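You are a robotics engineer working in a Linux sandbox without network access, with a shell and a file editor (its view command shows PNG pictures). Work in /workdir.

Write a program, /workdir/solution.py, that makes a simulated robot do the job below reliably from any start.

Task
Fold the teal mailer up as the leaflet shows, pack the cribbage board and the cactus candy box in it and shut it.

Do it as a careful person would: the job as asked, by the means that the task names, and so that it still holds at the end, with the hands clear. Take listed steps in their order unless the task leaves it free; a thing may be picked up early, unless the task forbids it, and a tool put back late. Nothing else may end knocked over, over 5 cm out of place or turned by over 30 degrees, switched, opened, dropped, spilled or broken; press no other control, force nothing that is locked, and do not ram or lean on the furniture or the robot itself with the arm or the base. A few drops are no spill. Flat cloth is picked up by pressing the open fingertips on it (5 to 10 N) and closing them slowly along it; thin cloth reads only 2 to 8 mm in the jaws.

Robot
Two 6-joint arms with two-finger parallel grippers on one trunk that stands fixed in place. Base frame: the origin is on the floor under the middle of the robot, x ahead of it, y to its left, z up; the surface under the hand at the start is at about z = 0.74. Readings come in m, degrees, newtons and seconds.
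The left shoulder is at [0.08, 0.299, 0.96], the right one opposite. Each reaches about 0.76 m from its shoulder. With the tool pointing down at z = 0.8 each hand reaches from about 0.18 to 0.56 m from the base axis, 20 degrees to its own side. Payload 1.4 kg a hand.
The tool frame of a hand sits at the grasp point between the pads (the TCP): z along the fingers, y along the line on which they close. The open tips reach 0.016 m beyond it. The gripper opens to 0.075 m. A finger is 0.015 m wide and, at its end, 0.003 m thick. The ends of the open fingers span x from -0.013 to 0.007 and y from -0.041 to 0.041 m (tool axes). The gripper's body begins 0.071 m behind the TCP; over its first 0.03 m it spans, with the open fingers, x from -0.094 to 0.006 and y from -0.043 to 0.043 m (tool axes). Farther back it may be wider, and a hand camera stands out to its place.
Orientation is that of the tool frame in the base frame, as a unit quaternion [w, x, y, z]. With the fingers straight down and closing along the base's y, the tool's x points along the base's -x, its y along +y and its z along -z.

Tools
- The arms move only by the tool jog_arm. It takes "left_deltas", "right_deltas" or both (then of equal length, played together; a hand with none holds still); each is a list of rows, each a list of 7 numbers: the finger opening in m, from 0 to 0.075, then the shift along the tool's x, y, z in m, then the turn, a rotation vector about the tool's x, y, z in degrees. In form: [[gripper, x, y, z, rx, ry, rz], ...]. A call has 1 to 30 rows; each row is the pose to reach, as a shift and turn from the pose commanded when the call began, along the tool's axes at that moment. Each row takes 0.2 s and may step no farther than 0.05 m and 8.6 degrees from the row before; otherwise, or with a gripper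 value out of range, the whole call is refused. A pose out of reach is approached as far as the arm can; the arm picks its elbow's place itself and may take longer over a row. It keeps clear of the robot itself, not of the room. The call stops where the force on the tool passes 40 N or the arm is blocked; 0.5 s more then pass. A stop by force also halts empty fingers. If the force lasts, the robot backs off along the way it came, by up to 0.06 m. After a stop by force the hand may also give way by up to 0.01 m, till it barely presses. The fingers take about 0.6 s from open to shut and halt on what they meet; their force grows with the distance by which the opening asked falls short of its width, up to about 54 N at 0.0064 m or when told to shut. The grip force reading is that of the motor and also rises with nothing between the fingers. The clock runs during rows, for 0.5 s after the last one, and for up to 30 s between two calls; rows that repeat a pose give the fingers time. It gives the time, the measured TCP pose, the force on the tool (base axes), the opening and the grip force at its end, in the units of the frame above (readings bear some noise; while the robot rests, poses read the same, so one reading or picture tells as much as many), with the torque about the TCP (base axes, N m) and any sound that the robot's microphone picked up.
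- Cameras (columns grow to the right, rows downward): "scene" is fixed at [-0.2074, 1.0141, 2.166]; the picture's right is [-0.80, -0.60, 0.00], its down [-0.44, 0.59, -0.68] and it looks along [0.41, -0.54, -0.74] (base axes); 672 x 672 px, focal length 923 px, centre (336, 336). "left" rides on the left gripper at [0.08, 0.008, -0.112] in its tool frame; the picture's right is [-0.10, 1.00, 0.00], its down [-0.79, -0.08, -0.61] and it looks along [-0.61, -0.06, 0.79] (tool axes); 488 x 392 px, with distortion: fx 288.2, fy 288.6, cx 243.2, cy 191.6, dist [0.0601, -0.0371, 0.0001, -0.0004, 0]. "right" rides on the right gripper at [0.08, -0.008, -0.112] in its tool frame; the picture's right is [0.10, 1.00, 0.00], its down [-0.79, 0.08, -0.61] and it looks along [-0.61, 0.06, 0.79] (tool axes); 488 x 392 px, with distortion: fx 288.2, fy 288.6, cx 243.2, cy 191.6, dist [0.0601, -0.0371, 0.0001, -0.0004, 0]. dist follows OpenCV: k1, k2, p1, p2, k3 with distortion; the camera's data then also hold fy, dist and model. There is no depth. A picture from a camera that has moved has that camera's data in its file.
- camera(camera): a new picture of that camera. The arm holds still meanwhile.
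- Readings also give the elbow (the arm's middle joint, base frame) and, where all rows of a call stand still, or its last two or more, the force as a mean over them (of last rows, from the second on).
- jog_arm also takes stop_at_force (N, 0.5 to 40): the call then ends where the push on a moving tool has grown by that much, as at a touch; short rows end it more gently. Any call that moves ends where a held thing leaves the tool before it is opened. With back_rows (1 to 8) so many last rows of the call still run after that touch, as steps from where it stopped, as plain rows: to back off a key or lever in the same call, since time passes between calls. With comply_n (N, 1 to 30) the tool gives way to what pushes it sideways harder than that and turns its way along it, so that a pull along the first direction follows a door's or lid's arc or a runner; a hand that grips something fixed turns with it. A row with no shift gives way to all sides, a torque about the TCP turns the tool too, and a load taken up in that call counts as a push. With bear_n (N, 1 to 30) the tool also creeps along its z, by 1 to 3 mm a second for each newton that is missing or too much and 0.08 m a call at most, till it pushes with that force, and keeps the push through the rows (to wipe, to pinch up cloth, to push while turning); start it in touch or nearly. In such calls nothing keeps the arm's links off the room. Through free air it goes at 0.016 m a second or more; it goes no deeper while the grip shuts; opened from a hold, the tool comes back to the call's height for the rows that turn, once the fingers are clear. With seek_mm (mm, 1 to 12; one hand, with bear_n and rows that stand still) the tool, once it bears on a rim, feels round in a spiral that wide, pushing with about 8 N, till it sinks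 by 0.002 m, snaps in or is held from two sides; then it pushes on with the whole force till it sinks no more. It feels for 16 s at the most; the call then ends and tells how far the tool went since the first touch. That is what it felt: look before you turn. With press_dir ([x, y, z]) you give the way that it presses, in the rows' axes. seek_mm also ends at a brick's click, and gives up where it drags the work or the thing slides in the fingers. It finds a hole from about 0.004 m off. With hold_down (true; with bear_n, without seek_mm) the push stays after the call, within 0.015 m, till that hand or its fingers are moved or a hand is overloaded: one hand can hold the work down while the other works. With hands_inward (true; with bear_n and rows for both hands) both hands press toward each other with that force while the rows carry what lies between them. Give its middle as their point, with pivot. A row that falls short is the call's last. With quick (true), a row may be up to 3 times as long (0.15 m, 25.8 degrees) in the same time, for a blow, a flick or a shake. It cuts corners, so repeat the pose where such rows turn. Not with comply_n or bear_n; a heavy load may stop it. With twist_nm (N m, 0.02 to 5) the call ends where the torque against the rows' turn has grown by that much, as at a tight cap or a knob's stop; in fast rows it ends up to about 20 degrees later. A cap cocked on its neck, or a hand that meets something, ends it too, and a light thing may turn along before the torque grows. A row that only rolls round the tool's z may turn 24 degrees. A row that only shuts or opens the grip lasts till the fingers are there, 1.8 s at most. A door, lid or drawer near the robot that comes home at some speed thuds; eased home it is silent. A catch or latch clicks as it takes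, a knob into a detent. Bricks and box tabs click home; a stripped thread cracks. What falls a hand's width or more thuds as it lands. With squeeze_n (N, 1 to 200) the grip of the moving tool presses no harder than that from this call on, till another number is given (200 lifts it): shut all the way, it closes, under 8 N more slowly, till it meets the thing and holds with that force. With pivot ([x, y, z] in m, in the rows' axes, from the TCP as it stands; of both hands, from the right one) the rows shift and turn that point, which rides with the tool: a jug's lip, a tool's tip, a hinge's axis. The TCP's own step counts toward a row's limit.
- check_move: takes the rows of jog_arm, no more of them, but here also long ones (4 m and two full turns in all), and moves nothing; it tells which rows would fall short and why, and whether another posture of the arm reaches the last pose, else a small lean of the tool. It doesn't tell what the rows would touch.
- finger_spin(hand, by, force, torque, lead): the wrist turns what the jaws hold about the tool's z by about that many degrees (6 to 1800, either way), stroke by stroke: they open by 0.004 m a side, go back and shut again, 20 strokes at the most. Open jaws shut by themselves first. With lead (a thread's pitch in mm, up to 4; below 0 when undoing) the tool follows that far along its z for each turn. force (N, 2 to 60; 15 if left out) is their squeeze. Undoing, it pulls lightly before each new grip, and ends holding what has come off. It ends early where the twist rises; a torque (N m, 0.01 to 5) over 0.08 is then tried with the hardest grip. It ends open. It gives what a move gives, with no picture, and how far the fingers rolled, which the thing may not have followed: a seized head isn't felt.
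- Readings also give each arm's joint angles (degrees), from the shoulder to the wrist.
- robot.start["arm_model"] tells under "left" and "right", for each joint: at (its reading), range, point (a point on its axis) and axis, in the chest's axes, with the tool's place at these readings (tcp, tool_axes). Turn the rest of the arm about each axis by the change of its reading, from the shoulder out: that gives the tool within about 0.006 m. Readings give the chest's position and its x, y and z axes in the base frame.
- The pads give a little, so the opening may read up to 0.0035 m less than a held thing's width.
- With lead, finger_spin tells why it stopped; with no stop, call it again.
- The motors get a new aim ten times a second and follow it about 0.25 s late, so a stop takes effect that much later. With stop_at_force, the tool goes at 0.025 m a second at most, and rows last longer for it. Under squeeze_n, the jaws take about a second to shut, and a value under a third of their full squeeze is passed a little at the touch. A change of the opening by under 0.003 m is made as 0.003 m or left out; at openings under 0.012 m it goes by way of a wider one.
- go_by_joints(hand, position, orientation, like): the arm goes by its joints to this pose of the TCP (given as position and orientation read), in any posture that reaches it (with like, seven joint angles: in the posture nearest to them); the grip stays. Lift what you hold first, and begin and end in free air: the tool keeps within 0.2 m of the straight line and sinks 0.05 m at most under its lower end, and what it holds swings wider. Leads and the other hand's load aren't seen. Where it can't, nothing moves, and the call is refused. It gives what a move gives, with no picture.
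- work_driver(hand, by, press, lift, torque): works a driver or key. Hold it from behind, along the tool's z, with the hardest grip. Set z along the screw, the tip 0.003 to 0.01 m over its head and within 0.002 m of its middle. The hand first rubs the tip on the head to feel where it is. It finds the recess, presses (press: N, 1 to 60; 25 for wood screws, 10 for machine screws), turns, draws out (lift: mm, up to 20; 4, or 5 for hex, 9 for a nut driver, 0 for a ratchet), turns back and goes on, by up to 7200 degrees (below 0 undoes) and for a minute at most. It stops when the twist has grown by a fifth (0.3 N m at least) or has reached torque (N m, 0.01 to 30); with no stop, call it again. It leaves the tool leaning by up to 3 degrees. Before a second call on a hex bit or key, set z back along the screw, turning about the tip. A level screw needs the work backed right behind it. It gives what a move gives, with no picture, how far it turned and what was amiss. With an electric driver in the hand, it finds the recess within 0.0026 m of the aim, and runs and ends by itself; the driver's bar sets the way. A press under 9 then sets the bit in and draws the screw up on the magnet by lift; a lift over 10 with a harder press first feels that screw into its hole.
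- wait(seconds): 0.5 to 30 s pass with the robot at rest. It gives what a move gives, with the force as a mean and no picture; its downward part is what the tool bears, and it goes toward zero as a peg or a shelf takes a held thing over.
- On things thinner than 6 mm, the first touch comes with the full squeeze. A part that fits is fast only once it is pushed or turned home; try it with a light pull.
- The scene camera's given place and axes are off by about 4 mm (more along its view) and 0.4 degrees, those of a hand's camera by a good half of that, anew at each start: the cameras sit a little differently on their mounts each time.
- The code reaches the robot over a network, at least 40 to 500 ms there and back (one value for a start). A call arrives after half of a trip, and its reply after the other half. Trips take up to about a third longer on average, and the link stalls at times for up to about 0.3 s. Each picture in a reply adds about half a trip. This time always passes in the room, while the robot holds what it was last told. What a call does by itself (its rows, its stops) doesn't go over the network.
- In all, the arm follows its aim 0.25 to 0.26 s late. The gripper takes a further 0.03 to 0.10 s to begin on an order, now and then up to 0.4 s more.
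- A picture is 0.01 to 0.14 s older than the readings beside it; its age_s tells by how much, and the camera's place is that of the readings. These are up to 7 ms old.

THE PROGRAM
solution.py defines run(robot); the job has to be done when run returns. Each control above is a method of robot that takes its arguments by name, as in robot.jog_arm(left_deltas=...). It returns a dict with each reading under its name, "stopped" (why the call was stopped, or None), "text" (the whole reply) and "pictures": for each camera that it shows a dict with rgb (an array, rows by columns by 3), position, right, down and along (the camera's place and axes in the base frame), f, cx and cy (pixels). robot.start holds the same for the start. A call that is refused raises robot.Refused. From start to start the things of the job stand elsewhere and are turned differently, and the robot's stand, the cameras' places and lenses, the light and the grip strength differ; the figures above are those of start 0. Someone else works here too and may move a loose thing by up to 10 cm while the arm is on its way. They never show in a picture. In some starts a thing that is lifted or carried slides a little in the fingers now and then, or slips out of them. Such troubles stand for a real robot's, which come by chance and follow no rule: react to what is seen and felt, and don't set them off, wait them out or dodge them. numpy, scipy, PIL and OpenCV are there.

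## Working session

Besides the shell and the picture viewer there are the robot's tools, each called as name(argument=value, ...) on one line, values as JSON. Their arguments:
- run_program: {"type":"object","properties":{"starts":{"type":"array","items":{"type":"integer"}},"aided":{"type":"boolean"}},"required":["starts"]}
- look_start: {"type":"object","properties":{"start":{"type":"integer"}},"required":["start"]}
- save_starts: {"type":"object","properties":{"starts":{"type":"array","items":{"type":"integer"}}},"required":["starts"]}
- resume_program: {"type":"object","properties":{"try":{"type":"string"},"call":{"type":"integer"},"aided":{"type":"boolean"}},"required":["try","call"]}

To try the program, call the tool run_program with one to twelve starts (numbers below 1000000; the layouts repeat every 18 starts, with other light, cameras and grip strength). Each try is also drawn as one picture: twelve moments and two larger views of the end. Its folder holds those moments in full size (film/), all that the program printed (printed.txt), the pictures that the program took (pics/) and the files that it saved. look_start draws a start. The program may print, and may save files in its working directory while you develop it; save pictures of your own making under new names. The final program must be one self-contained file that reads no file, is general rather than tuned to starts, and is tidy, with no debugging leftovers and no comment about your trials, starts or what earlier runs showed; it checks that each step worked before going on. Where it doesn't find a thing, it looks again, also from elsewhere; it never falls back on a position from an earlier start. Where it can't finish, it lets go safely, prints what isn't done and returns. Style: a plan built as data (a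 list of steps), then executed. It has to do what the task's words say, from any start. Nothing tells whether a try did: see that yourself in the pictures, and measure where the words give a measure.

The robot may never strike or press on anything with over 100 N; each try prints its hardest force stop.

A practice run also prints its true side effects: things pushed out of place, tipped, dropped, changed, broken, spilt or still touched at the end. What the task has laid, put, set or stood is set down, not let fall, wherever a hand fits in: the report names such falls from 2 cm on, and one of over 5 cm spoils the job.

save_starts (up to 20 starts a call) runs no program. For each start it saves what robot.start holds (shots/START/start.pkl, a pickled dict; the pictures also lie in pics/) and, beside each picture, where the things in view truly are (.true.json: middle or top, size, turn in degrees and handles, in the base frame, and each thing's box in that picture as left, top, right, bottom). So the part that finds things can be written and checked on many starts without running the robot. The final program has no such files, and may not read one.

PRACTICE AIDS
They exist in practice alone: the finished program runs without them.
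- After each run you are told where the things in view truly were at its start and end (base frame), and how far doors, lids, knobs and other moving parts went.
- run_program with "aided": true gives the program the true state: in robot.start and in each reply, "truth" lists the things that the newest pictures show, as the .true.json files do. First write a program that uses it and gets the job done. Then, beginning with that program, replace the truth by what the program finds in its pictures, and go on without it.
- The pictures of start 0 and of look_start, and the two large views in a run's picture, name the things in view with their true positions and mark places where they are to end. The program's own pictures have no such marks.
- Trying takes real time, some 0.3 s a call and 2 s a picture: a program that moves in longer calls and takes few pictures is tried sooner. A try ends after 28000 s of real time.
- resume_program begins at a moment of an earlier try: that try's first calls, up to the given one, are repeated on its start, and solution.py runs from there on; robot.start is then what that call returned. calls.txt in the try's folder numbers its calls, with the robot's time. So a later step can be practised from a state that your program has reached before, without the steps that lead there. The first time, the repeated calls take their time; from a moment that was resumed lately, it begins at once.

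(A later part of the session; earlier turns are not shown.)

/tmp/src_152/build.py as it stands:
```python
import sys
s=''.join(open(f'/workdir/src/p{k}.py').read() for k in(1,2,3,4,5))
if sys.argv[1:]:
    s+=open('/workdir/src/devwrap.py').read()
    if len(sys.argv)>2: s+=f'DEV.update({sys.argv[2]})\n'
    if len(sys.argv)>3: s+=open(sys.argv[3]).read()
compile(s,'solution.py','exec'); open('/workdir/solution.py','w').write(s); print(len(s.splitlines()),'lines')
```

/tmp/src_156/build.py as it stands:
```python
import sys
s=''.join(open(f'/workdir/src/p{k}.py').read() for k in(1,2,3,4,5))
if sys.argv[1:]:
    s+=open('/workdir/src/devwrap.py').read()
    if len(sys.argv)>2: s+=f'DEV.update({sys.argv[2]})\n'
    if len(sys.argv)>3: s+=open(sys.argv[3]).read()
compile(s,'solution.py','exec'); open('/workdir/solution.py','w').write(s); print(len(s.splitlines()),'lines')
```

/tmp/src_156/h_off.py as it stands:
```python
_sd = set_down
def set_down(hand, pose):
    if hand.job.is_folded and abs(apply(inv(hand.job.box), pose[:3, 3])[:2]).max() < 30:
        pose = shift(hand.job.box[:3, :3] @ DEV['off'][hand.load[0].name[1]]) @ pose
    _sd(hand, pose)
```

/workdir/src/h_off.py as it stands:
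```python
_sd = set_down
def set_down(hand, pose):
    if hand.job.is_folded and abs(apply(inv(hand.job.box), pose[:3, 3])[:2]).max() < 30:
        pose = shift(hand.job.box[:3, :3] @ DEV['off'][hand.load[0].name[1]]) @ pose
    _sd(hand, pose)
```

```bash
cd /workdir; sed -n 1,260p src/p4.py
```

```text
# --------------------------------------------------------------------------------------------------- finding the things

NO_FORCE = np.zeros(3)
ASIDE = 335


def rest(hand):
    hand.travel(rest_pose(hand), base=ROOM)


def outlooks(hand):
    """Poses from which a hand's camera sees its half of the table."""
    return [put((x, -310 * hand.side, TABLE + 190), aim(-camera * hand.side, lean))
            for x, camera, lean in ((330, 110, 0), (430, 180, -20), (290, 180, 0), (330, 250, 0), (330, 65, 0))]


def look_around(job, search, hands):
    """Takes pictures from more and more places until `search` finds in them what it seeks."""
    views = []
    for stops in zip(*map(outlooks, hands)):
        for hand, pose in zip(hands, stops):
            hand.travel(pose, base=ROOM)
        views += [job.view(hand) for hand in (*hands, None)]
        if search(views):
            return True
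    return False


def survey(job):
    """Finds the mailer, the table's edges, the leaflet's stand and the items."""
    first = [job.view(hand) for hand in (None, job.left, job.right)]
    job.find_mailer(first, anywhere=True)

    def search(views):
        if len(views) < 6 or not (job.take_in(*views) or job.find_mailer(views, anywhere=True)):
            return False
        views = first + views
        cameras = [job.estimate.camera(view) for view in views]
        job.room.measure(views, cameras)
        for view, camera in zip(views, cameras):
            view.table = job.room.table_in(view, camera)
        return all([job.find_item(item, views) for item in job.items.values()])

    if look_around(job, search, (job.left, job.right)):
        job.done.add('survey')


def seek(job, item):
    """Finds an item that is no longer where it was."""
    hands = job.hands[item.side], job.hands[-item.side]
    if not job.find_item(item, [job.view(hand) for hand in (*hands, None)]):
        if not look_around(job, lambda views: job.find_item(item, views), hands):
            raise Trouble(f'the {item.name} is not to be seen')


# ----------------------------------------------------------------------------------------------------- moving the items

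UPRIGHT = (0, 0), (-8, 0), (8, 0)
SLANTED = *UPRIGHT, (0, -8), (0, 8), (0, -14), (0, 14), (-16, 0), (16, 0), (-24, 0), (24, 0), (33, 0), (42, 0)


def toward_shoulder(job, item):
    """The level direction, in an item's frame, to the shoulder of the hand on its side."""
    return unit(apply(inv(item.pose), job.hands[item.side].arm.points[0]) * (1, 1, 0))


def best_grasp(job, item, leans):
    """The strain and the pose, in the item's frame, of the best way to take it by its width with reach to spare."""
    hand, farther, results = job.hands[item.side], shift(-25 * toward_shoulder(job, item)), []
    for heading in (0, 180):
        for along, across in leans:
            point = max(along - 20, 0), 0, 3 + abs(along) / 8 + abs(across) / 2
            pose = lying(0, 0, heading, 0) @ put(point, aim(0, along, across))
            stages = [[(hand, drawn_back(pose, back), NO_FORCE)] for back in (0, 40, 85)]
            q, miss = hand.solve(item.pose @ farther @ pose)
            stretch = shortfall([(hand.joint_margin(q) - miss) / 7])
            results.append((job.strain(item.pose, stages) + stretch + (along / 60) ** 2 + (across / 25) ** 2, pose))
    return min(results, key=lambda result: result[0])


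def approach(job, item, choose):
    """Brings a hand near the pose that `choose` gives in the item's frame and makes sure that the item is there."""
    for _ in range(4):
        hand, pose, before = job.hands[item.side], choose(), item.pose
        hand.travel(drawn_back(pose, 85), 75, before)
        if not job.find_item(item, [job.view(hand)], item.floor):
            seek(job, item)
        elif (apart(before, item.pose) < (25, 15)).all():
            return hand, pose
    raise Trouble(f'the {item.name} is not where it seemed to be')


def check_held(hand, item):
    if abs(hand.opening - item.size[1]) > 5:
        hand.load = None
        hand.go(gap=item.size[1] + 9)
        hand.go(drawn_back(hand.goal(), 70))
        seek(hand.job, item)
        raise Trouble(f'the {item.name} is not in the hand')


def pick_up(job, item, choose):
    """Takes an item; returns the hand and its pose in the item's frame."""
    hand, grasp = approach(job, item, choose)
    hand.go([drawn_back(grasp, 45), drawn_back(grasp, 25)], base=item.pose)
    hand.go(grasp, base=item.pose, speed=10, learn=False)
    hand.go(gap=item.size[1] - 10, hold=4)
    check_held(hand, item)
    hand.load = item, grasp
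    hand.go(shift(35 * Z) @ grasp, base=item.pose, speed=15)
    check_held(hand, item)
    return hand, grasp


def set_down(hand, pose):
    """Lowers the item in the hand to that pose in the room and lets go."""
    item, grasp = hand.load
    hand.go(shift(12 * Z) @ pose @ grasp, base=ROOM, speed=20)
    check_held(hand, item)
    hand.go(shift(-2 * Z) @ pose @ grasp, base=ROOM, speed=5, learn=False)
    hand.go(gap=item.size[1] + 9, hold=3)
    item.place, item.floor, hand.load = place_of(pose), pose[2, 3], None
    hand.go(drawn_back(pose @ grasp, 85), base=ROOM)


def pull_in(job, item):
    """Draws an item that lies too far off to be grasped nearer, with a fingertip on its top."""
    def choose():
        hand, inward = job.hands[item.side], toward_shoulder(job, item)
        spot = np.r_[np.clip(inward[:2] * (150, 8), (-35, -8), (35, 8)), item.size[2]]
        camera = np.degrees(np.arctan2(inward[1], inward[0]))
        aims = [aim(camera + way, *lean * inward[:2]) for lean in (30, 38, 45, 52, 57) for way in (-90, 90)]
        return min((touch(spot, each, -Z) for each in aims),
                   key=lambda pose: job.strain(item.pose, [[(hand, pose, -6 * Z)]]) + .3 * pose[2, 2])

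    hand, pose = approach(job, item, choose)
    pose = item.pose @ pose
    way = unit((np.array([380, -430 * hand.side, 0]) - pose[:3, 3]) * (1, 1, 0))
    hand.contact = np.zeros(3)
    hand.go(shift(15 * Z) @ pose, 0, base=ROOM, hold=3)
    hand.go(pose, force=-6 * Z, base=ROOM, speed=5)
    hand.go([pose, shift(150 * way) @ pose], force=3 * way - 6 * Z, base=ROOM, speed=12)
    hand.go(force=-3 * Z, base=ROOM, hold=0)
    hand.go(shift(60 * Z) @ hand.at(), force=NO_FORCE, base=ROOM)
    item.place[:2] += 150 * way[:2]
    seek(job, item)


def parking_place(job, item, hand, grasp):
    """A free place beside the room that the mailer needs, where a hand can set an item down with that grasp."""
    room, rim = job.room, block(*np.outer(item.size[:2] + (0, 40), (-.5, 0, .5)), [0])
    blank = apply(job.box, mailer_edges(job.angles))
    others = [other for other in job.items.values() if other is not item]

    def crowding(place):
        points = apply(lying(*place), rim)
        margins = [points[:, 0].min() - room.front, room.left - points[:, 1].max(), points[:, 1].min() - room.right,
                   abs(points[:, 1]).min() - ASIDE + 20, room.stand_distance(points).min() - 60,
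                   cdist(points, blank).min(), *(other.distance(points).min() for other in others)]
        return shortfall(np.array(margins) / 25) + norm((place - (340, -410 * hand.side, 0)) / (400, 400, 200)) ** 2

    def cost(option):
        place, pose = option
        stages = [[(hand, drawn_back(grasp, back), NO_FORCE)] for back in (0, 85)]
        return crowding(place) + job.strain(pose, stages) + apart(pose, item.pose)[1] / 1000

    places = sorted(block(range(300, 490, 30), -hand.side * np.arange(370, 520, 20), (0, -30, 30)), key=crowding)
    return min(((place, lying(*place + heading * Z)) for place in places[:30] for heading in (0, 180)), key=cost)[1]


def is_aside(job, item):
    if item.packed or (item.name, 'aside') in job.done:
        return True
    if abs(apply(item.pose, item.shape[0])[:, 1]).min() > ASIDE and best_grasp(job, item, UPRIGHT)[0] < .6:
        job.done.add((item.name, 'aside'))
    return (item.name, 'aside') in job.done


def put_aside(job, item):
    if best_grasp(job, item, SLANTED)[0] > .7:
        return pull_in(job, item)
    hand, grasp = pick_up(job, item, lambda: best_grasp(job, item, SLANTED)[1])
    target = parking_place(job, item, hand, grasp)
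    hand.travel(shift(35 * Z) @ grasp, base=target)
    set_down(hand, target)
    if not job.find_item(item, [job.view(hand)]):
        seek(job, item)


def floor_for(job, item):
    """The height at which an item lies in the mailer."""
    return CARD + sum(other.size[2] for other in job.items.values() if other.packed and other is not item)


def pack(job, item):
    """Lays an item in the middle of the mailer, on what is in it already."""
    hand = job.hands[item.side]
    way_in = np.array([(205, -35, 35), (195, -35, 85), (160, -35, 100), (0, -13, 90)]) * (hand.side, 1, 1)
    release(job, [[(hand, put(point + 12 * Z, hand.aim(180, 0, -9)), NO_FORCE)] for point in (*way_in, 0 * Z)])
    if best_grasp(job, item, UPRIGHT)[0] > 1:
        return put_aside(job, item)
    floor = floor_for(job, item)
    hand, grasp = pick_up(job, item, lambda: best_grasp(job, item, UPRIGHT)[1])
    tilt = frame(turn(X, 9), (0, 3, floor + item.size[1] / 2 * np.sin(rad(9))))
    inside = min((tilt @ lying(0, 0, heading, 0) for heading in (0, 180)),
                 key=lambda pose: -hand.side * (pose @ grasp)[0, 0])
    beside, *rising, above = (shift(point - floor * Z) @ inside @ grasp for point in way_in)
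    hand.travel(beside)
    hand.go(rising)
    check_held(hand, item)
    hand.look()
    hand.go(above)
    set_down(hand, job.box @ inside)
    job.estimate.move_box(4, 2)
    view = job.view(hand)
    job.take_in(view)
    hand.go(shift((hand.side * 150, -35, 20)) @ hand.goal())
    rest(hand)
    if not job.find_item(item, [view], TABLE + floor):
        seek(job, item)


def look_in(job, item):
    """Finds out from above how an item lies in the mailer."""
    options = [(hand, viewpoint((0, 0, 30), hand.aim(180, 8, -10), 300)) for hand in job.hands.values()]
    hand, pose = min(options, key=lambda option: job.strain(job.box, [[(*option, NO_FORCE)]]))
    hand.travel(pose, 0)
    view = job.view(hand)
    job.take_in(view)
    rest(hand)
    if not job.find_item(item, [view], TABLE + floor_for(job, item)):
        seek(job, item)


def is_centred(job, item):
    """Whether a packed item leaves room for the lid's wings and its tuck flap."""
    x, y, _ = apply(item.stowed, item.top[0]).T
    return abs(x).max() < 72 and y.min() > -42


def centre(job, item):
    """Draws an item to the middle of the mailer, with a fingertip on its top."""
    look_in(job, item)
    if not item.packed or is_centred(job, item):
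        return
    x, y = item.stowed[:2, 3]
    hand, way = job.left if x < 0 else job.right, np.array([-x, 3 - y, 0])
    start = touch((x, y + 5, floor_for(job, item) + item.size[2]), hand.aim(180, 0, -10), -Z)
    release(job, [[(hand, shift(step + height * Z) @ start, NO_FORCE)] for step in (0, way) for height in (0, 80)])
    hand.contact = np.zeros(3)
    hand.travel(shift(80 * Z) @ start, 0)
    hand.look(needed=True)
    hand.go(shift(12 * Z) @ start, speed=20)
    hand.go(start, force=-4 * Z, speed=5)
    start = frame(start[:3, :3], hand.point())
    hand.go([start, shift(way) @ start], force=2 * unit(way) - 4 * Z, speed=5)
    hand.go(force=-2 * Z, hold=0)
    hand.go(shift(80 * Z) @ hand.goal(), force=NO_FORCE, speed=20)
```

```bash
cd /workdir; python3 src/build.py dev "halt=4, off={'r':(17,-6,0),'a':(-27,-6,0)}" src/h_off.py; wc -l solution.py; cat src/devwrap.py
```

```text
2655 lines
2655 solution.py


# ======================================================================================== DEV WRAPPER (never in the final)
import os as _os, pickle as _pk, sys as _sys, glob as _glob, time as _time, traceback as _tb, copy as _copy
np.set_printoptions(precision=1, suppress=True, linewidth=220)
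DEV = dict(stop=None, verbose=True, views=True, hook=None)
_S = dict(truth={}, n=0, shown={}, log=None, M=None, nview=0)
_TN = {'front': 'front wall', 'back': 'back wall', 'lid': 'lid', 'flap': 'tuck flap'}
for _s in ('left ', 'right '):
    _TN.update({_s + a: _s + b for a, b in (('front ear', 'front ear'), ('back ear', 'back ear'), ('outer', 'outer wall'),
                                            ('top', 'wall top'), ('inner', 'inner wall'), ('wing', 'lid wing'))})
_SH = {c: ''.join(w[0] for w in c.split()) if ' ' in c else c[:2] for c in CREASES}
def _f(v, k=0): return '[' + ' '.join(f'{a:.{k}f}' for a in v) + ']'
def _log(t):
    _S['log'].write(t + '\n'); _S['log'].flush()
def _ta(): return {c: _S['truth']['teal mailer ' + n]['now'] for c, n in _TN.items() if 'teal mailer ' + n in _S['truth']}
def _tp(n):
    t = _S['truth'].get(n)
    return None if t is None else np.r_[1000 * np.array(t['centre'][:2]), t['yaw']]
def _state(job):
    t = _tp('teal mailer'); o = 'box' + _f(place_of(job.box))
    if t is not None:
        d = place_of(job.box) - t; d[2] = wrap(2 * d[2]) / 2; o += ' err' + _f(d)
    ta = _ta()
    return o + ' ' + ' '.join(f"{_SH[c]}={a:.0f}" + (f"({ta[c]:.0f})" if c in ta and abs(ta[c] - a) > 2.5 else '') for c, a in job.angles.items() if abs(a) > 2 or abs(ta.get(c, 0)) > 2)
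def _caller():
    f = _sys._getframe(2)
    while f.f_code.co_name in ('go', 'play', 'send', 'call', '_send', '_call', 'follow', 'travel', 'look', '_look', 'run', '<genexpr>', '<listcomp>', 'view', '_view', '_inspect', 'inspect', '<lambda>'): f = f.f_back
    return f'{f.f_code.co_name}:{f.f_lineno}'
_call0, _send0, _view0, _take0, _insp0, _item0, _best0, _fit0 = Job.call, Job.send, Job.view, Job.take_in, Job.inspect, Job.find_item, Job.best_place, Job.fit
def _call(job, tool, **k):
    _S['n'] += 1; t0 = _time.time()
    r = _call0(job, tool, **k)
    if tool == 'check_move':
        _S['tc'] = _S.get('tc', 0) + _time.time() - t0
        if 'every row is in reach' not in r['text']: _log('    CHECK ' + r['text'][:300])
        if not _S.get('ck1'): _S['ck1'] = 1; _log('    CHECK1 ' + str({a: str(b)[:80] for a, b in r.items()})[:600])
        return r
    was = _tp('mailer leaflet')
    for t in r.get('truth', []): _S['truth'][t['name']] = t
    if any(t['name'] == 'mailer leaflet' for t in r.get('truth', [])):
        if was is not None and abs(_tp('mailer leaflet') - was).max() > 1: _log(f"    LEAFLET {_f(_tp('mailer leaflet') - was)} between {_S.get('lf')} and {_S['n']}")
        _S['lf'] = _S['n']
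    ex = {a: b for a, b in r.items() if not a.startswith(('left_', 'right_', 'chest')) and a not in ('text', 'time', 'truth', 'pictures') and b and 'joints allow' not in a and 'stops so far' not in a}
    if ex: _log(f"    ! {str(ex)[:260]}")
    return r
def _send(job, *plans):
    rec = {}
    for hand, rows, learn in plans:
        q = hand.joints(); qs = []
        for pose, _ in [(hand.sent, 0)] + rows: q = hand.arm.solve(pose, q)[0]; qs.append(q)
        rec[hand] = dict(side=hand.side, n=_S['n'], cmd=np.array(qs), q0=hand.joints(), target=hand.target, heading=hand.heading, sag=hand.sag, snag=hand.snag, learn=learn, force=hand.force, grip=bool(hand.grip), load=bool(hand.load), who=_caller())
    try:
        _send0(job, *plans)
        with open('moves.pkl', 'ab') as f:
            for hand, r in rec.items(): _pk.dump(dict(r, q=hand.joints(), n1=_S['n'], F=job.reading[hand.name + '_wrist_force'], T=job.reading[hand.name + '_torque']), f)
    finally:
        o = f"  {_S['n']} {_caller()}"
        for hand, _, _ in plans:
            p = hand.point(hand.contact); e = p - apply(hand.goal(), hand.contact)
            o += f" |{hand.name[0]}{_f(p)} e{_f(e)} F{_f(job.box[:3, :3].T @ job.reading[hand.name + '_wrist_force'])}"
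            if rec[hand]['load']: o += f" top{max(p[2, 3] for p, _ in [r for h, rs, _ in plans if h is hand for r in rs]) - TABLE:.0f}"
            if hand.opening > 1 or hand.gap: o += f" g{hand.opening:.1f}/{job.reading[hand.name + '_finger_force']:.0f}"
            if hand.joint_margin(hand.joints()) < 3: o += ' Q' + _f(np.degrees(hand.joints()))
        t = _tp('teal mailer')
        if t is not None:
            t = np.r_[t, _S['truth']['teal mailer']['tilt']]
            if _S['M'] is None or (abs(t - _S['M']) > 2.5).any(): o += ' M' + _f(t); _S['M'] = t
        ch = {c: a for c, a in _ta().items() if abs(a - _S['shown'].get(c, 0)) > 2.5}; _S['shown'].update(ch)
        _log(o + ' ' + ' '.join(f'{_SH[c]}={a:.0f}' for c, a in ch.items()))
def _view(job, hand=None, reply=None):
    v = _view0(job, hand, reply); v.n = _S['n']; return v
def _dump(job, kind, views, **k):
    if not DEV['views']: return
    _S['nview'] += 1; vs = []
    for v in views:
        v = _copy.copy(v); v.rgb = np.uint8(v.rgb); v.hand = v.hand and v.hand.side; vs.append(v.__dict__)
    _os.makedirs('looks', exist_ok=True)
    with open(f"looks/{_S['n']:03d}_{kind}.pkl", 'wb') as f: _pk.dump(dict(job=_pack(job), views=vs, truth=dict(_S['truth']), **k), f)
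def _fit(job, views, est):
    r = _fit0(job, views, est); _S['fit'] = r[1:]; _S.setdefault('fits', []).append(r); return r
def _take(job, *views):
    before = [h.point() for h in job.hands.values()]
    if len(views) == 1: _dump(job, 'look', views)
    ok = _take0(job, *views)
    d = ' '.join(h.name[0] + _f(h.point() - b) for h, b in zip(job.hands.values(), before) if any(v.hand is h for v in views))
    _log(f"  {_S['n']} LOOK {''.join(v.hand.name[0] if v.hand else 's' for v in views)} {'' if ok else 'BAD '}{_S['fit'][0]:.0f}/{_S['fit'][1]:.0f} {d} {_state(job)}")
    return ok
def _inspect(job, hands, *outs):
    _S['fits'] = []; seen = []
    def v(job, hand=None, reply=None):
        seen.append(_view(job, hand, reply))
        if len(seen) == len(hands): _dump(job, 'inspect', seen, outcomes=outs)
        return seen[-1]
    Job.view = v
    try: _insp0(job, hands, *outs)
    finally:
        Job.view = _view
        _log('    inspect ' + ' | '.join(' '.join(f'{_SH[c]}{b[0]:.0f}>{r[0].angles[c]:.0f}' for c, b in o.items()) + f' {r[1]:.0f}/{r[2]:.0f}' for o, r in zip(outs, _S['fits'])))
def _item(job, item, views, floor=TABLE):
    _dump(job, 'item' + item.name[1], views[-12:], name=item.name, floor=floor)
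    ok = _item0(job, item, views, floor); t = _tp('cribbage board' if 'board' in item.name else 'cactus candy box')
    o = f"  {_S['n']} ITEM {item.name[:5]} {len(views)}v " + (_f(item.place) if ok else 'NOT FOUND')
    if t is not None:
        d = (item.place if ok else 0) - t; d[2] = wrap(2 * d[2]) / 2; o += ' err' + _f(d)
    _log(o); return ok
def _best(job, usual, stages, supports=()):
    p = _best0(job, usual, stages, supports)
    if _caller().split(':')[0] != 'pinch_place': _log(f'    place {_f(p)} usual {usual} strain {job.strain(lying(*p), stages):.2f}')
    return p
Job.call, Job.send, Job.view, Job.take_in, Job.inspect, Job.find_item, Job.best_place, Job.fit = _call, _send, _view, _take, _inspect, _item, _best, _fit
_release0 = release
def release(job, stages, *a):
    if not (job.left.grip or job.right.grip): _log(f'    free strain {job.strain(job.box, stages):.2f}')
    _release0(job, stages, *a)
def _pack(job):
    h = {s: {k: (tuple(v) if k == 'grip' and v else (v[0].name, v[1]) if k == 'load' and v else v) for k, v in hand.__dict__.items() if k not in ('job', 'arm')} for s, hand in job.hands.items()}
    return _copy.deepcopy(dict(hands=h, arms={s: hand.arm.__dict__ for s, hand in job.hands.items()}, est=job.estimate.__dict__, room=job.room.__dict__, done=job.done, n=_S['n'], truth=_S['truth'],
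                items={n: {k: v for k, v in i.__dict__.items() if k != 'colour'} for n, i in job.items.items()},
                reading={k: v for k, v in job.reading.items() if k not in ('pictures', 'arm_model', 'truth')}))
def _unpack(d, robot):
    class R: start = _pk.load(open('/workdir/shots/0/start.pkl', 'rb'))
    job = Job(R); job.robot = robot; job.reading = d['reading']; job.done = d['done']
    job.estimate.__dict__.update(d['est']); job.room.__dict__.update(d['room'])
    for n, i in d['items'].items():
        i = dict(i); job.items[n].stowed = shift((0, 0, 3)) if i.pop('packed', 0) else None; job.items[n].__dict__.update(i)
    for s, h in d['hands'].items():
        hand = job.hands[s]; hand.__dict__.update(h); hand.arm.__dict__.update(d['arms'][s])
        if hand.grip: hand.grip = Grip(*hand.grip)
        if hand.load: hand.load = job.items[hand.load[0]], hand.load[1]
    _S['n'] = d['n']; _S['truth'] = d['truth']
    return job
def _key(r): return np.r_[r['time'], r['left_joint angles'], r['right_joint angles']]
class _Stop(BaseException): pass
def ckpt(job, name):
    _os.makedirs('/workdir/ck2', exist_ok=True)
    with open(f"/workdir/ck2/{job.reading['time']:08.1f}_{_os.getpid()}_{int(_time.time())}.pkl", 'wb') as f: _pk.dump(_pack(job), f)
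    _log(f"== {name} | call {_S['n']} t={job.reading['time']:.0f} real={_time.time() - _S['t0']:.0f} cpu={_time.process_time():.0f} chk={_S.get('tc', 0):.0f} | {_state(job)}")
def _wrap(step):
    def action(job):
        ckpt(job, step.name)
        if DEV['stop'] and DEV['stop'] in step.name: raise _Stop
        try: step.action(job)
        except Trouble as t:
            _log(f'  TROUBLE {t}')
            _S['troubles'] = _S.get('troubles', 0) + 1
            if _S['troubles'] >= DEV.get('halt', 99): raise _Stop
            raise
    return step._replace(action=action)
PLAN = [_wrap(s) for s in PLAN]
_print = print
def print(*a): _log('# ' + ' '.join(map(str, a)))
def run(robot):
    _S['log'] = open('log.txt', 'w'); _S['t0'] = _time.time()
    if robot.start['time'] > 1:
        t = robot.start['time']; fs = [f for f in _glob.glob('/workdir/ck2/*.pkl') if abs(float(_os.path.basename(f).split('_')[0]) - t) < 3]
        ds = [_pk.load(open(f, 'rb')) for f in sorted(fs, key=_os.path.getmtime)]
        d = min(ds, key=lambda d: abs(_key(d['reading']) - _key(robot.start)).sum())
        _log(f"resumed at {d['n']} mismatch {abs(_key(d['reading']) - _key(robot.start)).sum():.1f}"); job = _unpack(d, robot)
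    else:
        job = Job(robot)
        for t in robot.start.get('truth', []): _S['truth'][t['name']] = t
    try:
        if DEV['hook']: DEV['hook'](job); ckpt(job, 'hook done')
        else:
            left = work(job); attempt(clear_hands, job); ckpt(job, 'END')
            _print('not done: ' + left[0].name if left else 'DONE')
    except _Stop: _print('stopped')
    except Exception: _log(_tb.format_exc()); _print(_tb.format_exc()[-600:])
    _print(_state(job))
```

run_program(starts=[121,134,100,229], aided=true)

```text
start 121: the program ran to its end; ended at 1164 s after 1073 calls; force stops 0; side effects: none; picture: runs/157_start121/film.png
truly, at the start (base frame, m): teal mailer middle [0.426, -0.079, 0.741], turned -61.0 degrees; cribbage board middle [0.692, 0.246, 0.748], turned -132.0 degrees; teal mailer inside top [0.43, -0.077, 0.743], turned -61.0 degrees; cactus candy box middle [0.417, -0.363, 0.749], turned 53.0 degrees; teal mailer right front ear middle [0.407, -0.213, 0.741], turned to -0.0 degrees (shut 90.0, open 0.0); teal mailer left inner wall middle [0.335, 0.086, 0.741], turned to -0.0 degrees (shut 90.0, open 0.0)
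truly, at the end (base frame, m): teal mailer left wall top middle [0.352, 0.139, 0.804], turned to 93.7 degrees (shut 90.0, open 0.0); teal mailer left outer wall middle [0.352, 0.143, 0.773], turned to 89.6 degrees (shut 90.0, open 0.0); teal mailer left lid wing middle [0.354, 0.131, 0.779], turned to 90.0 degrees (shut 90.0, open 0.0); teal mailer left inner wall middle [0.352, 0.136, 0.773], turned to 85.7 degrees (shut 90.0, open 0.0); teal mailer lid middle [0.353, 0.054, 0.802], turned to 91.3 degrees (shut 90.0, open 0.0); teal mailer front wall middle [0.301, 0.053, 0.773], turned to 89.2 degrees (shut 90.0, open 0.0); teal mailer tuck flap middle [0.304, 0.054, 0.772], turned to 88.3 degrees (shut 90.0, open 0.0); teal mailer right wall top middle [0.354, -0.031, 0.804], turned to 90.7 degrees (shut 90.0, open 0.0); teal mailer right outer wall middle [0.354, -0.034, 0.773], turned to 89.6 degrees (shut 90.0, open 0.0); teal mailer back wall middle [0.404, 0.055, 0.773], turned to 91.2 degrees (shut 90.0, open 0.0); teal mailer right inner wall middle [0.354, -0.027, 0.774], turned to 88.6 degrees (shut 90.0, open 0.0); teal mailer right lid wing middle [0.356, -0.022, 0.779], turned to 90.9 degrees (shut 90.0, open 0.0); mailer leaflet middle [0.669, -0.336, 0.873], turned -92.0 degrees
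truly, parts that move: teal mailer right front ear turns from 90 (shut) to 0 (open) degrees: -0 at the start, -8.7 to 159.2 on the way, 89.4 at the end; teal mailer left inner wall turns from 90 (shut) to 0 (open) degrees: -0 at the start, -0.1 to 109.6 on the way, 85.7 at the end; teal mailer left wall top turns from 90 (shut) to 0 (open) degrees: -0 at the start, -0 to 99.1 on the way, 93.7 at the end; teal mailer left back ear turns from 90 (shut) to 0 (open) degrees: 0 at the start, -4.7 to 149.9 on the way, 89.5 at the end; teal mailer left outer wall turns from 90 (shut) to 0 (open) degrees: -0 at the start, -0 to 90.4 on the way, 89.6 at the end; teal mailer left lid wing turns from 90 (shut) to 0 (open) degrees: 0 at the start, -1.1 to 152.1 on the way, 90 at the end; teal mailer left front ear turns from 90 (shut) to 0 (open) degrees: -0 at the start, -8.7 to 145.9 on the way, 89.4 at the end; teal mailer back wall turns from 90 (shut) to 0 (open) degrees: -0 at the start, -0 to 137.1 on the way, 91.2 at the end
DONE
box[354 54 -89] err[1 -0 -0] fr=90 ba=92 li=91 fl=87 lfe=89 lbe=89 lo=89 lt=87(94) li=91(86) lw=91 rfe=90 rbe=90 ro=91 rt=86(91) ri=91 rw=93

start 134: the program ran to its end; ended at 1830 s after 1327 calls; force stops 1, the hardest at 40 N; side effects: none; picture: runs/157_start134/film.png
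truly, at the start (base frame, m): teal mailer middle [0.293, 0.074, 0.741], turned -88.0 degrees; cribbage board middle [0.526, 0.346, 0.748], turned -117.0 degrees; teal mailer inside top [0.297, 0.074, 0.743], turned -88.0 degrees; cactus candy box middle [0.349, -0.303, 0.749], turned 143.0 degrees; teal mailer right outer wall middle [0.297, -0.046, 0.741], turned to -0.0 degrees (shut 90.0, open 0.0); teal mailer right wall top middle [0.298, -0.081, 0.741], turned to -0.0 degrees (shut 90.0, open 0.0); teal mailer right front ear middle [0.215, -0.037, 0.741], turned to -0.0 degrees (shut 90.0, open 0.0); teal mailer right inner wall middle [0.3, -0.115, 0.741], turned to -0.0 degrees (shut 90.0, open 0.0); teal mailer right back ear middle [0.378, -0.031, 0.741], turned to 0.0 degrees (shut 90.0, open 0.0); teal mailer front wall middle [0.21, 0.071, 0.741], turned to 0.0 degrees (shut 90.0, open 0.0); teal mailer back wall middle [0.376, 0.077, 0.741], turned to -0.0 degrees (shut 90.0, open 0.0); teal mailer right lid wing middle [0.461, -0.02, 0.741], turned to 0.0 degrees (shut 90.0, open 0.0); teal mailer lid middle [0.457, 0.08, 0.741], turned to -0.0 degrees (shut 90.0, open 0.0); teal mailer left front ear middle [0.207, 0.178, 0.741], turned to -0.0 degrees (shut 90.0, open 0.0); teal mailer left outer wall middle [0.288, 0.194, 0.741], turned to -0.0 degrees (shut 90.0, open 0.0); teal mailer left back ear middle [0.37, 0.184, 0.741], turned to 0.0 degrees (shut 90.0, open 0.0)
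truly, at the end (base frame, m): teal mailer middle [0.382, 0.033, 0.741], turned -94.0 degrees; cribbage board middle [0.356, 0.41, 0.748], turned -180.0 degrees; teal mailer inside top [0.386, 0.032, 0.743], turned -94.0 degrees; cactus candy box middle [0.363, -0.409, 0.749], turned -179.0 degrees; teal mailer left lid wing middle [0.441, 0.129, 0.854], turned to 0.5 degrees (shut 90.0, open 0.0); teal mailer left wall top middle [0.389, 0.118, 0.804], turned to 91.8 degrees (shut 90.0, open 0.0); teal mailer left front ear middle [0.36, 0.12, 0.771], turned to 89.5 degrees (shut 90.0, open 0.0); teal mailer left outer wall middle [0.389, 0.121, 0.773], turned to 89.6 degrees (shut 90.0, open 0.0); teal mailer left inner wall middle [0.389, 0.114, 0.774], turned to 87.5 degrees (shut 90.0, open 0.0); teal mailer right lid wing middle [0.426, -0.071, 0.854], turned to 0.3 degrees (shut 90.0, open 0.0); mailer leaflet middle [0.572, -0.361, 0.873], turned -95.0 degrees; teal mailer right wall top middle [0.376, -0.052, 0.805], turned to 90.0 degrees (shut 90.0, open 0.0); teal mailer right outer wall middle [0.375, -0.055, 0.773], turned to 89.6 degrees (shut 90.0, open 0.0); teal mailer tuck flap middle [0.434, 0.029, 0.932], turned to 0.0 degrees (shut 90.0, open 0.0); teal mailer right inner wall middle [0.376, -0.048, 0.774], turned to 89.3 degrees (shut 90.0, open 0.0); teal mailer front wall middle [0.331, 0.037, 0.773], turned to 90.8 degrees (shut 90.0, open 0.0)
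truly, parts that move: teal mailer right outer wall turns from 90 (shut) to 0 (open) degrees: -0 at the start, -0.1 to 90.9 on the way, 89.6 at the end; teal mailer right wall top turns from 90 (shut) to 0 (open) degrees: -0 at the start, -0 to 94.7 on the way, 90 at the end; teal mailer right front ear turns from 90 (shut) to 0 (open) degrees: -0 at the start, -11 to 161.5 on the way, 89.4 at the end; teal mailer right inner wall turns from 90 (shut) to 0 (open) degrees: -0 at the start, -0.1 to 109.4 on the way, 89.3 at the end; teal mailer right back ear turns from 90 (shut) to 0 (open) degrees: 0 at the start, -6.7 to 149.1 on the way, 89.5 at the end; teal mailer front wall turns from 90 (shut) to 0 (open) degrees: 0 at the start, 0 to 141.8 on the way, 90.8 at the end; teal mailer back wall turns from 90 (shut) to 0 (open) degrees: -0 at the start, -0 to 139.2 on the way, 90 at the end; teal mailer right lid wing turns from 90 (shut) to 0 (open) degrees: 0 at the start, 0 to 1.1 on the way, 0.3 at the end
not done: press the left tab home
box[379 29 -95] err[-3 -4 -1] fr=89 ba=89 lfe=87 lbe=83(89) lo=89 lt=92 li=105(88) lw=2 rfe=90 rbe=90 ro=90 rt=87(90) ri=91

start 100: the program ran to its end; ended at 1394 s after 1175 calls; force stops 0; side effects: none; picture: runs/157_start100/film.png
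truly, at the start (base frame, m): teal mailer middle [0.47, 0.033, 0.741], turned 47.0 degrees; cribbage board middle [0.316, 0.357, 0.748], turned -155.0 degrees; teal mailer inside top [0.467, 0.036, 0.743], turned 47.0 degrees; cactus candy box middle [0.323, -0.207, 0.749], turned 82.0 degrees; teal mailer left inner wall middle [0.342, -0.105, 0.741], turned to -0.0 degrees (shut 90.0, open 0.0); teal mailer left wall top middle [0.365, -0.081, 0.741], turned to -0.0 degrees (shut 90.0, open 0.0); teal mailer left outer wall middle [0.388, -0.055, 0.741], turned to -0.0 degrees (shut 90.0, open 0.0); teal mailer left back ear middle [0.337, 0.01, 0.741], turned to 0.0 degrees (shut 90.0, open 0.0); teal mailer left front ear middle [0.457, -0.101, 0.741], turned to -0.0 degrees (shut 90.0, open 0.0); teal mailer left lid wing middle [0.281, 0.071, 0.741], turned to 0.0 degrees (shut 90.0, open 0.0); teal mailer back wall middle [0.408, 0.09, 0.741], turned to -0.0 degrees (shut 90.0, open 0.0); teal mailer front wall middle [0.53, -0.023, 0.741], turned to 0.0 degrees (shut 90.0, open 0.0); teal mailer lid middle [0.349, 0.145, 0.741], turned to -0.0 degrees (shut 90.0, open 0.0); mailer leaflet middle [0.579, -0.329, 0.873], turned -84.0 degrees; teal mailer tuck flap middle [0.292, 0.197, 0.741], turned to -0.0 degrees (shut 90.0, open 0.0); teal mailer right back ear middle [0.483, 0.168, 0.741], turned to 0.0 degrees (shut 90.0, open 0.0)
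truly, at the end (base frame, m): teal mailer left wall top middle [0.366, 0.132, 0.804], turned to 94.1 degrees (shut 90.0, open 0.0); teal mailer left outer wall middle [0.366, 0.135, 0.773], turned to 89.6 degrees (shut 90.0, open 0.0); teal mailer left lid wing middle [0.367, 0.123, 0.779], turned to 90.4 degrees (shut 90.0, open 0.0); teal mailer left inner wall middle [0.365, 0.128, 0.773], turned to 85.3 degrees (shut 90.0, open 0.0); teal mailer lid middle [0.362, 0.047, 0.802], turned to 91.4 degrees (shut 90.0, open 0.0); mailer leaflet middle [0.579, -0.329, 0.873], turned -84.0 degrees; teal mailer front wall middle [0.31, 0.049, 0.773], turned to 89.2 degrees (shut 90.0, open 0.0); teal mailer tuck flap middle [0.313, 0.049, 0.772], turned to 88.2 degrees (shut 90.0, open 0.0); teal mailer right wall top middle [0.359, -0.039, 0.805], turned to 90.3 degrees (shut 90.0, open 0.0); teal mailer right outer wall middle [0.359, -0.042, 0.773], turned to 89.6 degrees (shut 90.0, open 0.0); teal mailer right inner wall middle [0.359, -0.035, 0.774], turned to 89.1 degrees (shut 90.0, open 0.0); teal mailer right lid wing middle [0.361, -0.031, 0.779], turned to 89.1 degrees (shut 90.0, open 0.0); teal mailer back wall middle [0.413, 0.045, 0.773], turned to 91.2 degrees (shut 90.0, open 0.0)
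truly, parts that move: teal mailer left inner wall turns from 90 (shut) to 0 (open) degrees: -0 at the start, -0.1 to 110.3 on the way, 85.3 at the end; teal mailer left wall top turns from 90 (shut) to 0 (open) degrees: -0 at the start, -0.1 to 99.2 on the way, 94.1 at the end; teal mailer left outer wall turns from 90 (shut) to 0 (open) degrees: -0 at the start, -1.6 to 90.4 on the way, 89.6 at the end; teal mailer left back ear turns from 90 (shut) to 0 (open) degrees: 0 at the start, -5.9 to 140.9 on the way, 89.5 at the end; teal mailer left front ear turns from 90 (shut) to 0 (open) degrees: -0 at the start, -8.7 to 151.1 on the way, 89.4 at the end; teal mailer left lid wing turns from 90 (shut) to 0 (open) degrees: 0 at the start, -1 to 152.9 on the way, 90.4 at the end; teal mailer back wall turns from 90 (shut) to 0 (open) degrees: -0 at the start, -0.1 to 137.7 on the way, 91.2 at the end; teal mailer front wall turns from 90 (shut) to 0 (open) degrees: 0 at the start, 0 to 140.7 on the way, 89.2 at the end
DONE
box[363 50 -92] err[1 3 -0] fr=89 ba=93 li=91 fl=88 lfe=90 lbe=90 lo=89 lt=87(94) li=91(85) lw=91 rfe=90 rbe=90 ro=90 rt=86(90) ri=91 rw=91

start 229: the program ran to its end; ended at 1327 s after 1244 calls; force stops 2, the hardest at 40 N; side effects: none; picture: runs/157_start229/film.png
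truly, at the start (base frame, m): teal mailer middle [0.426, -0.079, 0.741], turned -61.0 degrees; cribbage board middle [0.692, 0.246, 0.748], turned -132.0 degrees; cactus candy box middle [0.417, -0.363, 0.749], turned 53.0 degrees; teal mailer right front ear middle [0.407, -0.213, 0.741], turned to -0.0 degrees (shut 90.0, open 0.0); teal mailer left inner wall middle [0.335, 0.086, 0.741], turned to -0.0 degrees (shut 90.0, open 0.0); teal mailer right inner wall middle [0.518, -0.245, 0.741], turned to -0.0 degrees (shut 90.0, open 0.0)
truly, at the end (base frame, m): teal mailer left wall top middle [0.357, 0.149, 0.804], turned to 93.4 degrees (shut 90.0, open 0.0); teal mailer left outer wall middle [0.357, 0.152, 0.773], turned to 89.6 degrees (shut 90.0, open 0.0); teal mailer left lid wing middle [0.358, 0.141, 0.78], turned to 89.5 degrees (shut 90.0, open 0.0); teal mailer left inner wall middle [0.357, 0.145, 0.773], turned to 85.9 degrees (shut 90.0, open 0.0); teal mailer lid middle [0.358, 0.064, 0.803], turned to 91.0 degrees (shut 90.0, open 0.0); teal mailer front wall middle [0.306, 0.063, 0.773], turned to 89.2 degrees (shut 90.0, open 0.0); teal mailer tuck flap middle [0.309, 0.063, 0.773], turned to 88.7 degrees (shut 90.0, open 0.0); teal mailer right wall top middle [0.359, -0.021, 0.804], turned to 90.5 degrees (shut 90.0, open 0.0); teal mailer back wall middle [0.409, 0.065, 0.773], turned to 91.2 degrees (shut 90.0, open 0.0); teal mailer right outer wall middle [0.359, -0.025, 0.773], turned to 89.6 degrees (shut 90.0, open 0.0); teal mailer right inner wall middle [0.359, -0.017, 0.774], turned to 88.9 degrees (shut 90.0, open 0.0); teal mailer right lid wing middle [0.36, -0.013, 0.78], turned to 91.4 degrees (shut 90.0, open 0.0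); mailer leaflet middle [0.669, -0.336, 0.873], turned -92.0 degrees
truly, parts that move: teal mailer right front ear turns from 90 (shut) to 0 (open) degrees: -0 at the start, -10.3 to 155.8 on the way, 89.5 at the end; teal mailer left inner wall turns from 90 (shut) to 0 (open) degrees: -0 at the start, -0.1 to 109.6 on the way, 85.9 at the end; teal mailer right inner wall turns from 90 (shut) to 0 (open) degrees: -0 at the start, -0.1 to 111.3 on the way, 88.9 at the end; teal mailer left wall top turns from 90 (shut) to 0 (open) degrees: -0 at the start, -0 to 98.8 on the way, 93.4 at the end; teal mailer left back ear turns from 90 (shut) to 0 (open) degrees: 0 at the start, -2.7 to 153.2 on the way, 89.5 at the end; teal mailer left outer wall turns from 90 (shut) to 0 (open) degrees: -0 at the start, -0 to 90.4 on the way, 89.6 at the end; teal mailer left lid wing turns from 90 (shut) to 0 (open) degrees: 0 at the start, -1.5 to 151.1 on the way, 89.5 at the end; teal mailer left front ear turns from 90 (shut) to 0 (open) degrees: -0 at the start, -10.3 to 146.8 on the way, 89.4 at the end
DONE
box[354 54 -89] err[-4 -10 -0] fr=89 ba=93 li=90 fl=86(89) lfe=90 lbe=90 lo=90 lt=87(93) li=91(86) lw=90 rfe=90 rbe=90 ro=91 rt=86(90) ri=91 rw=92
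```

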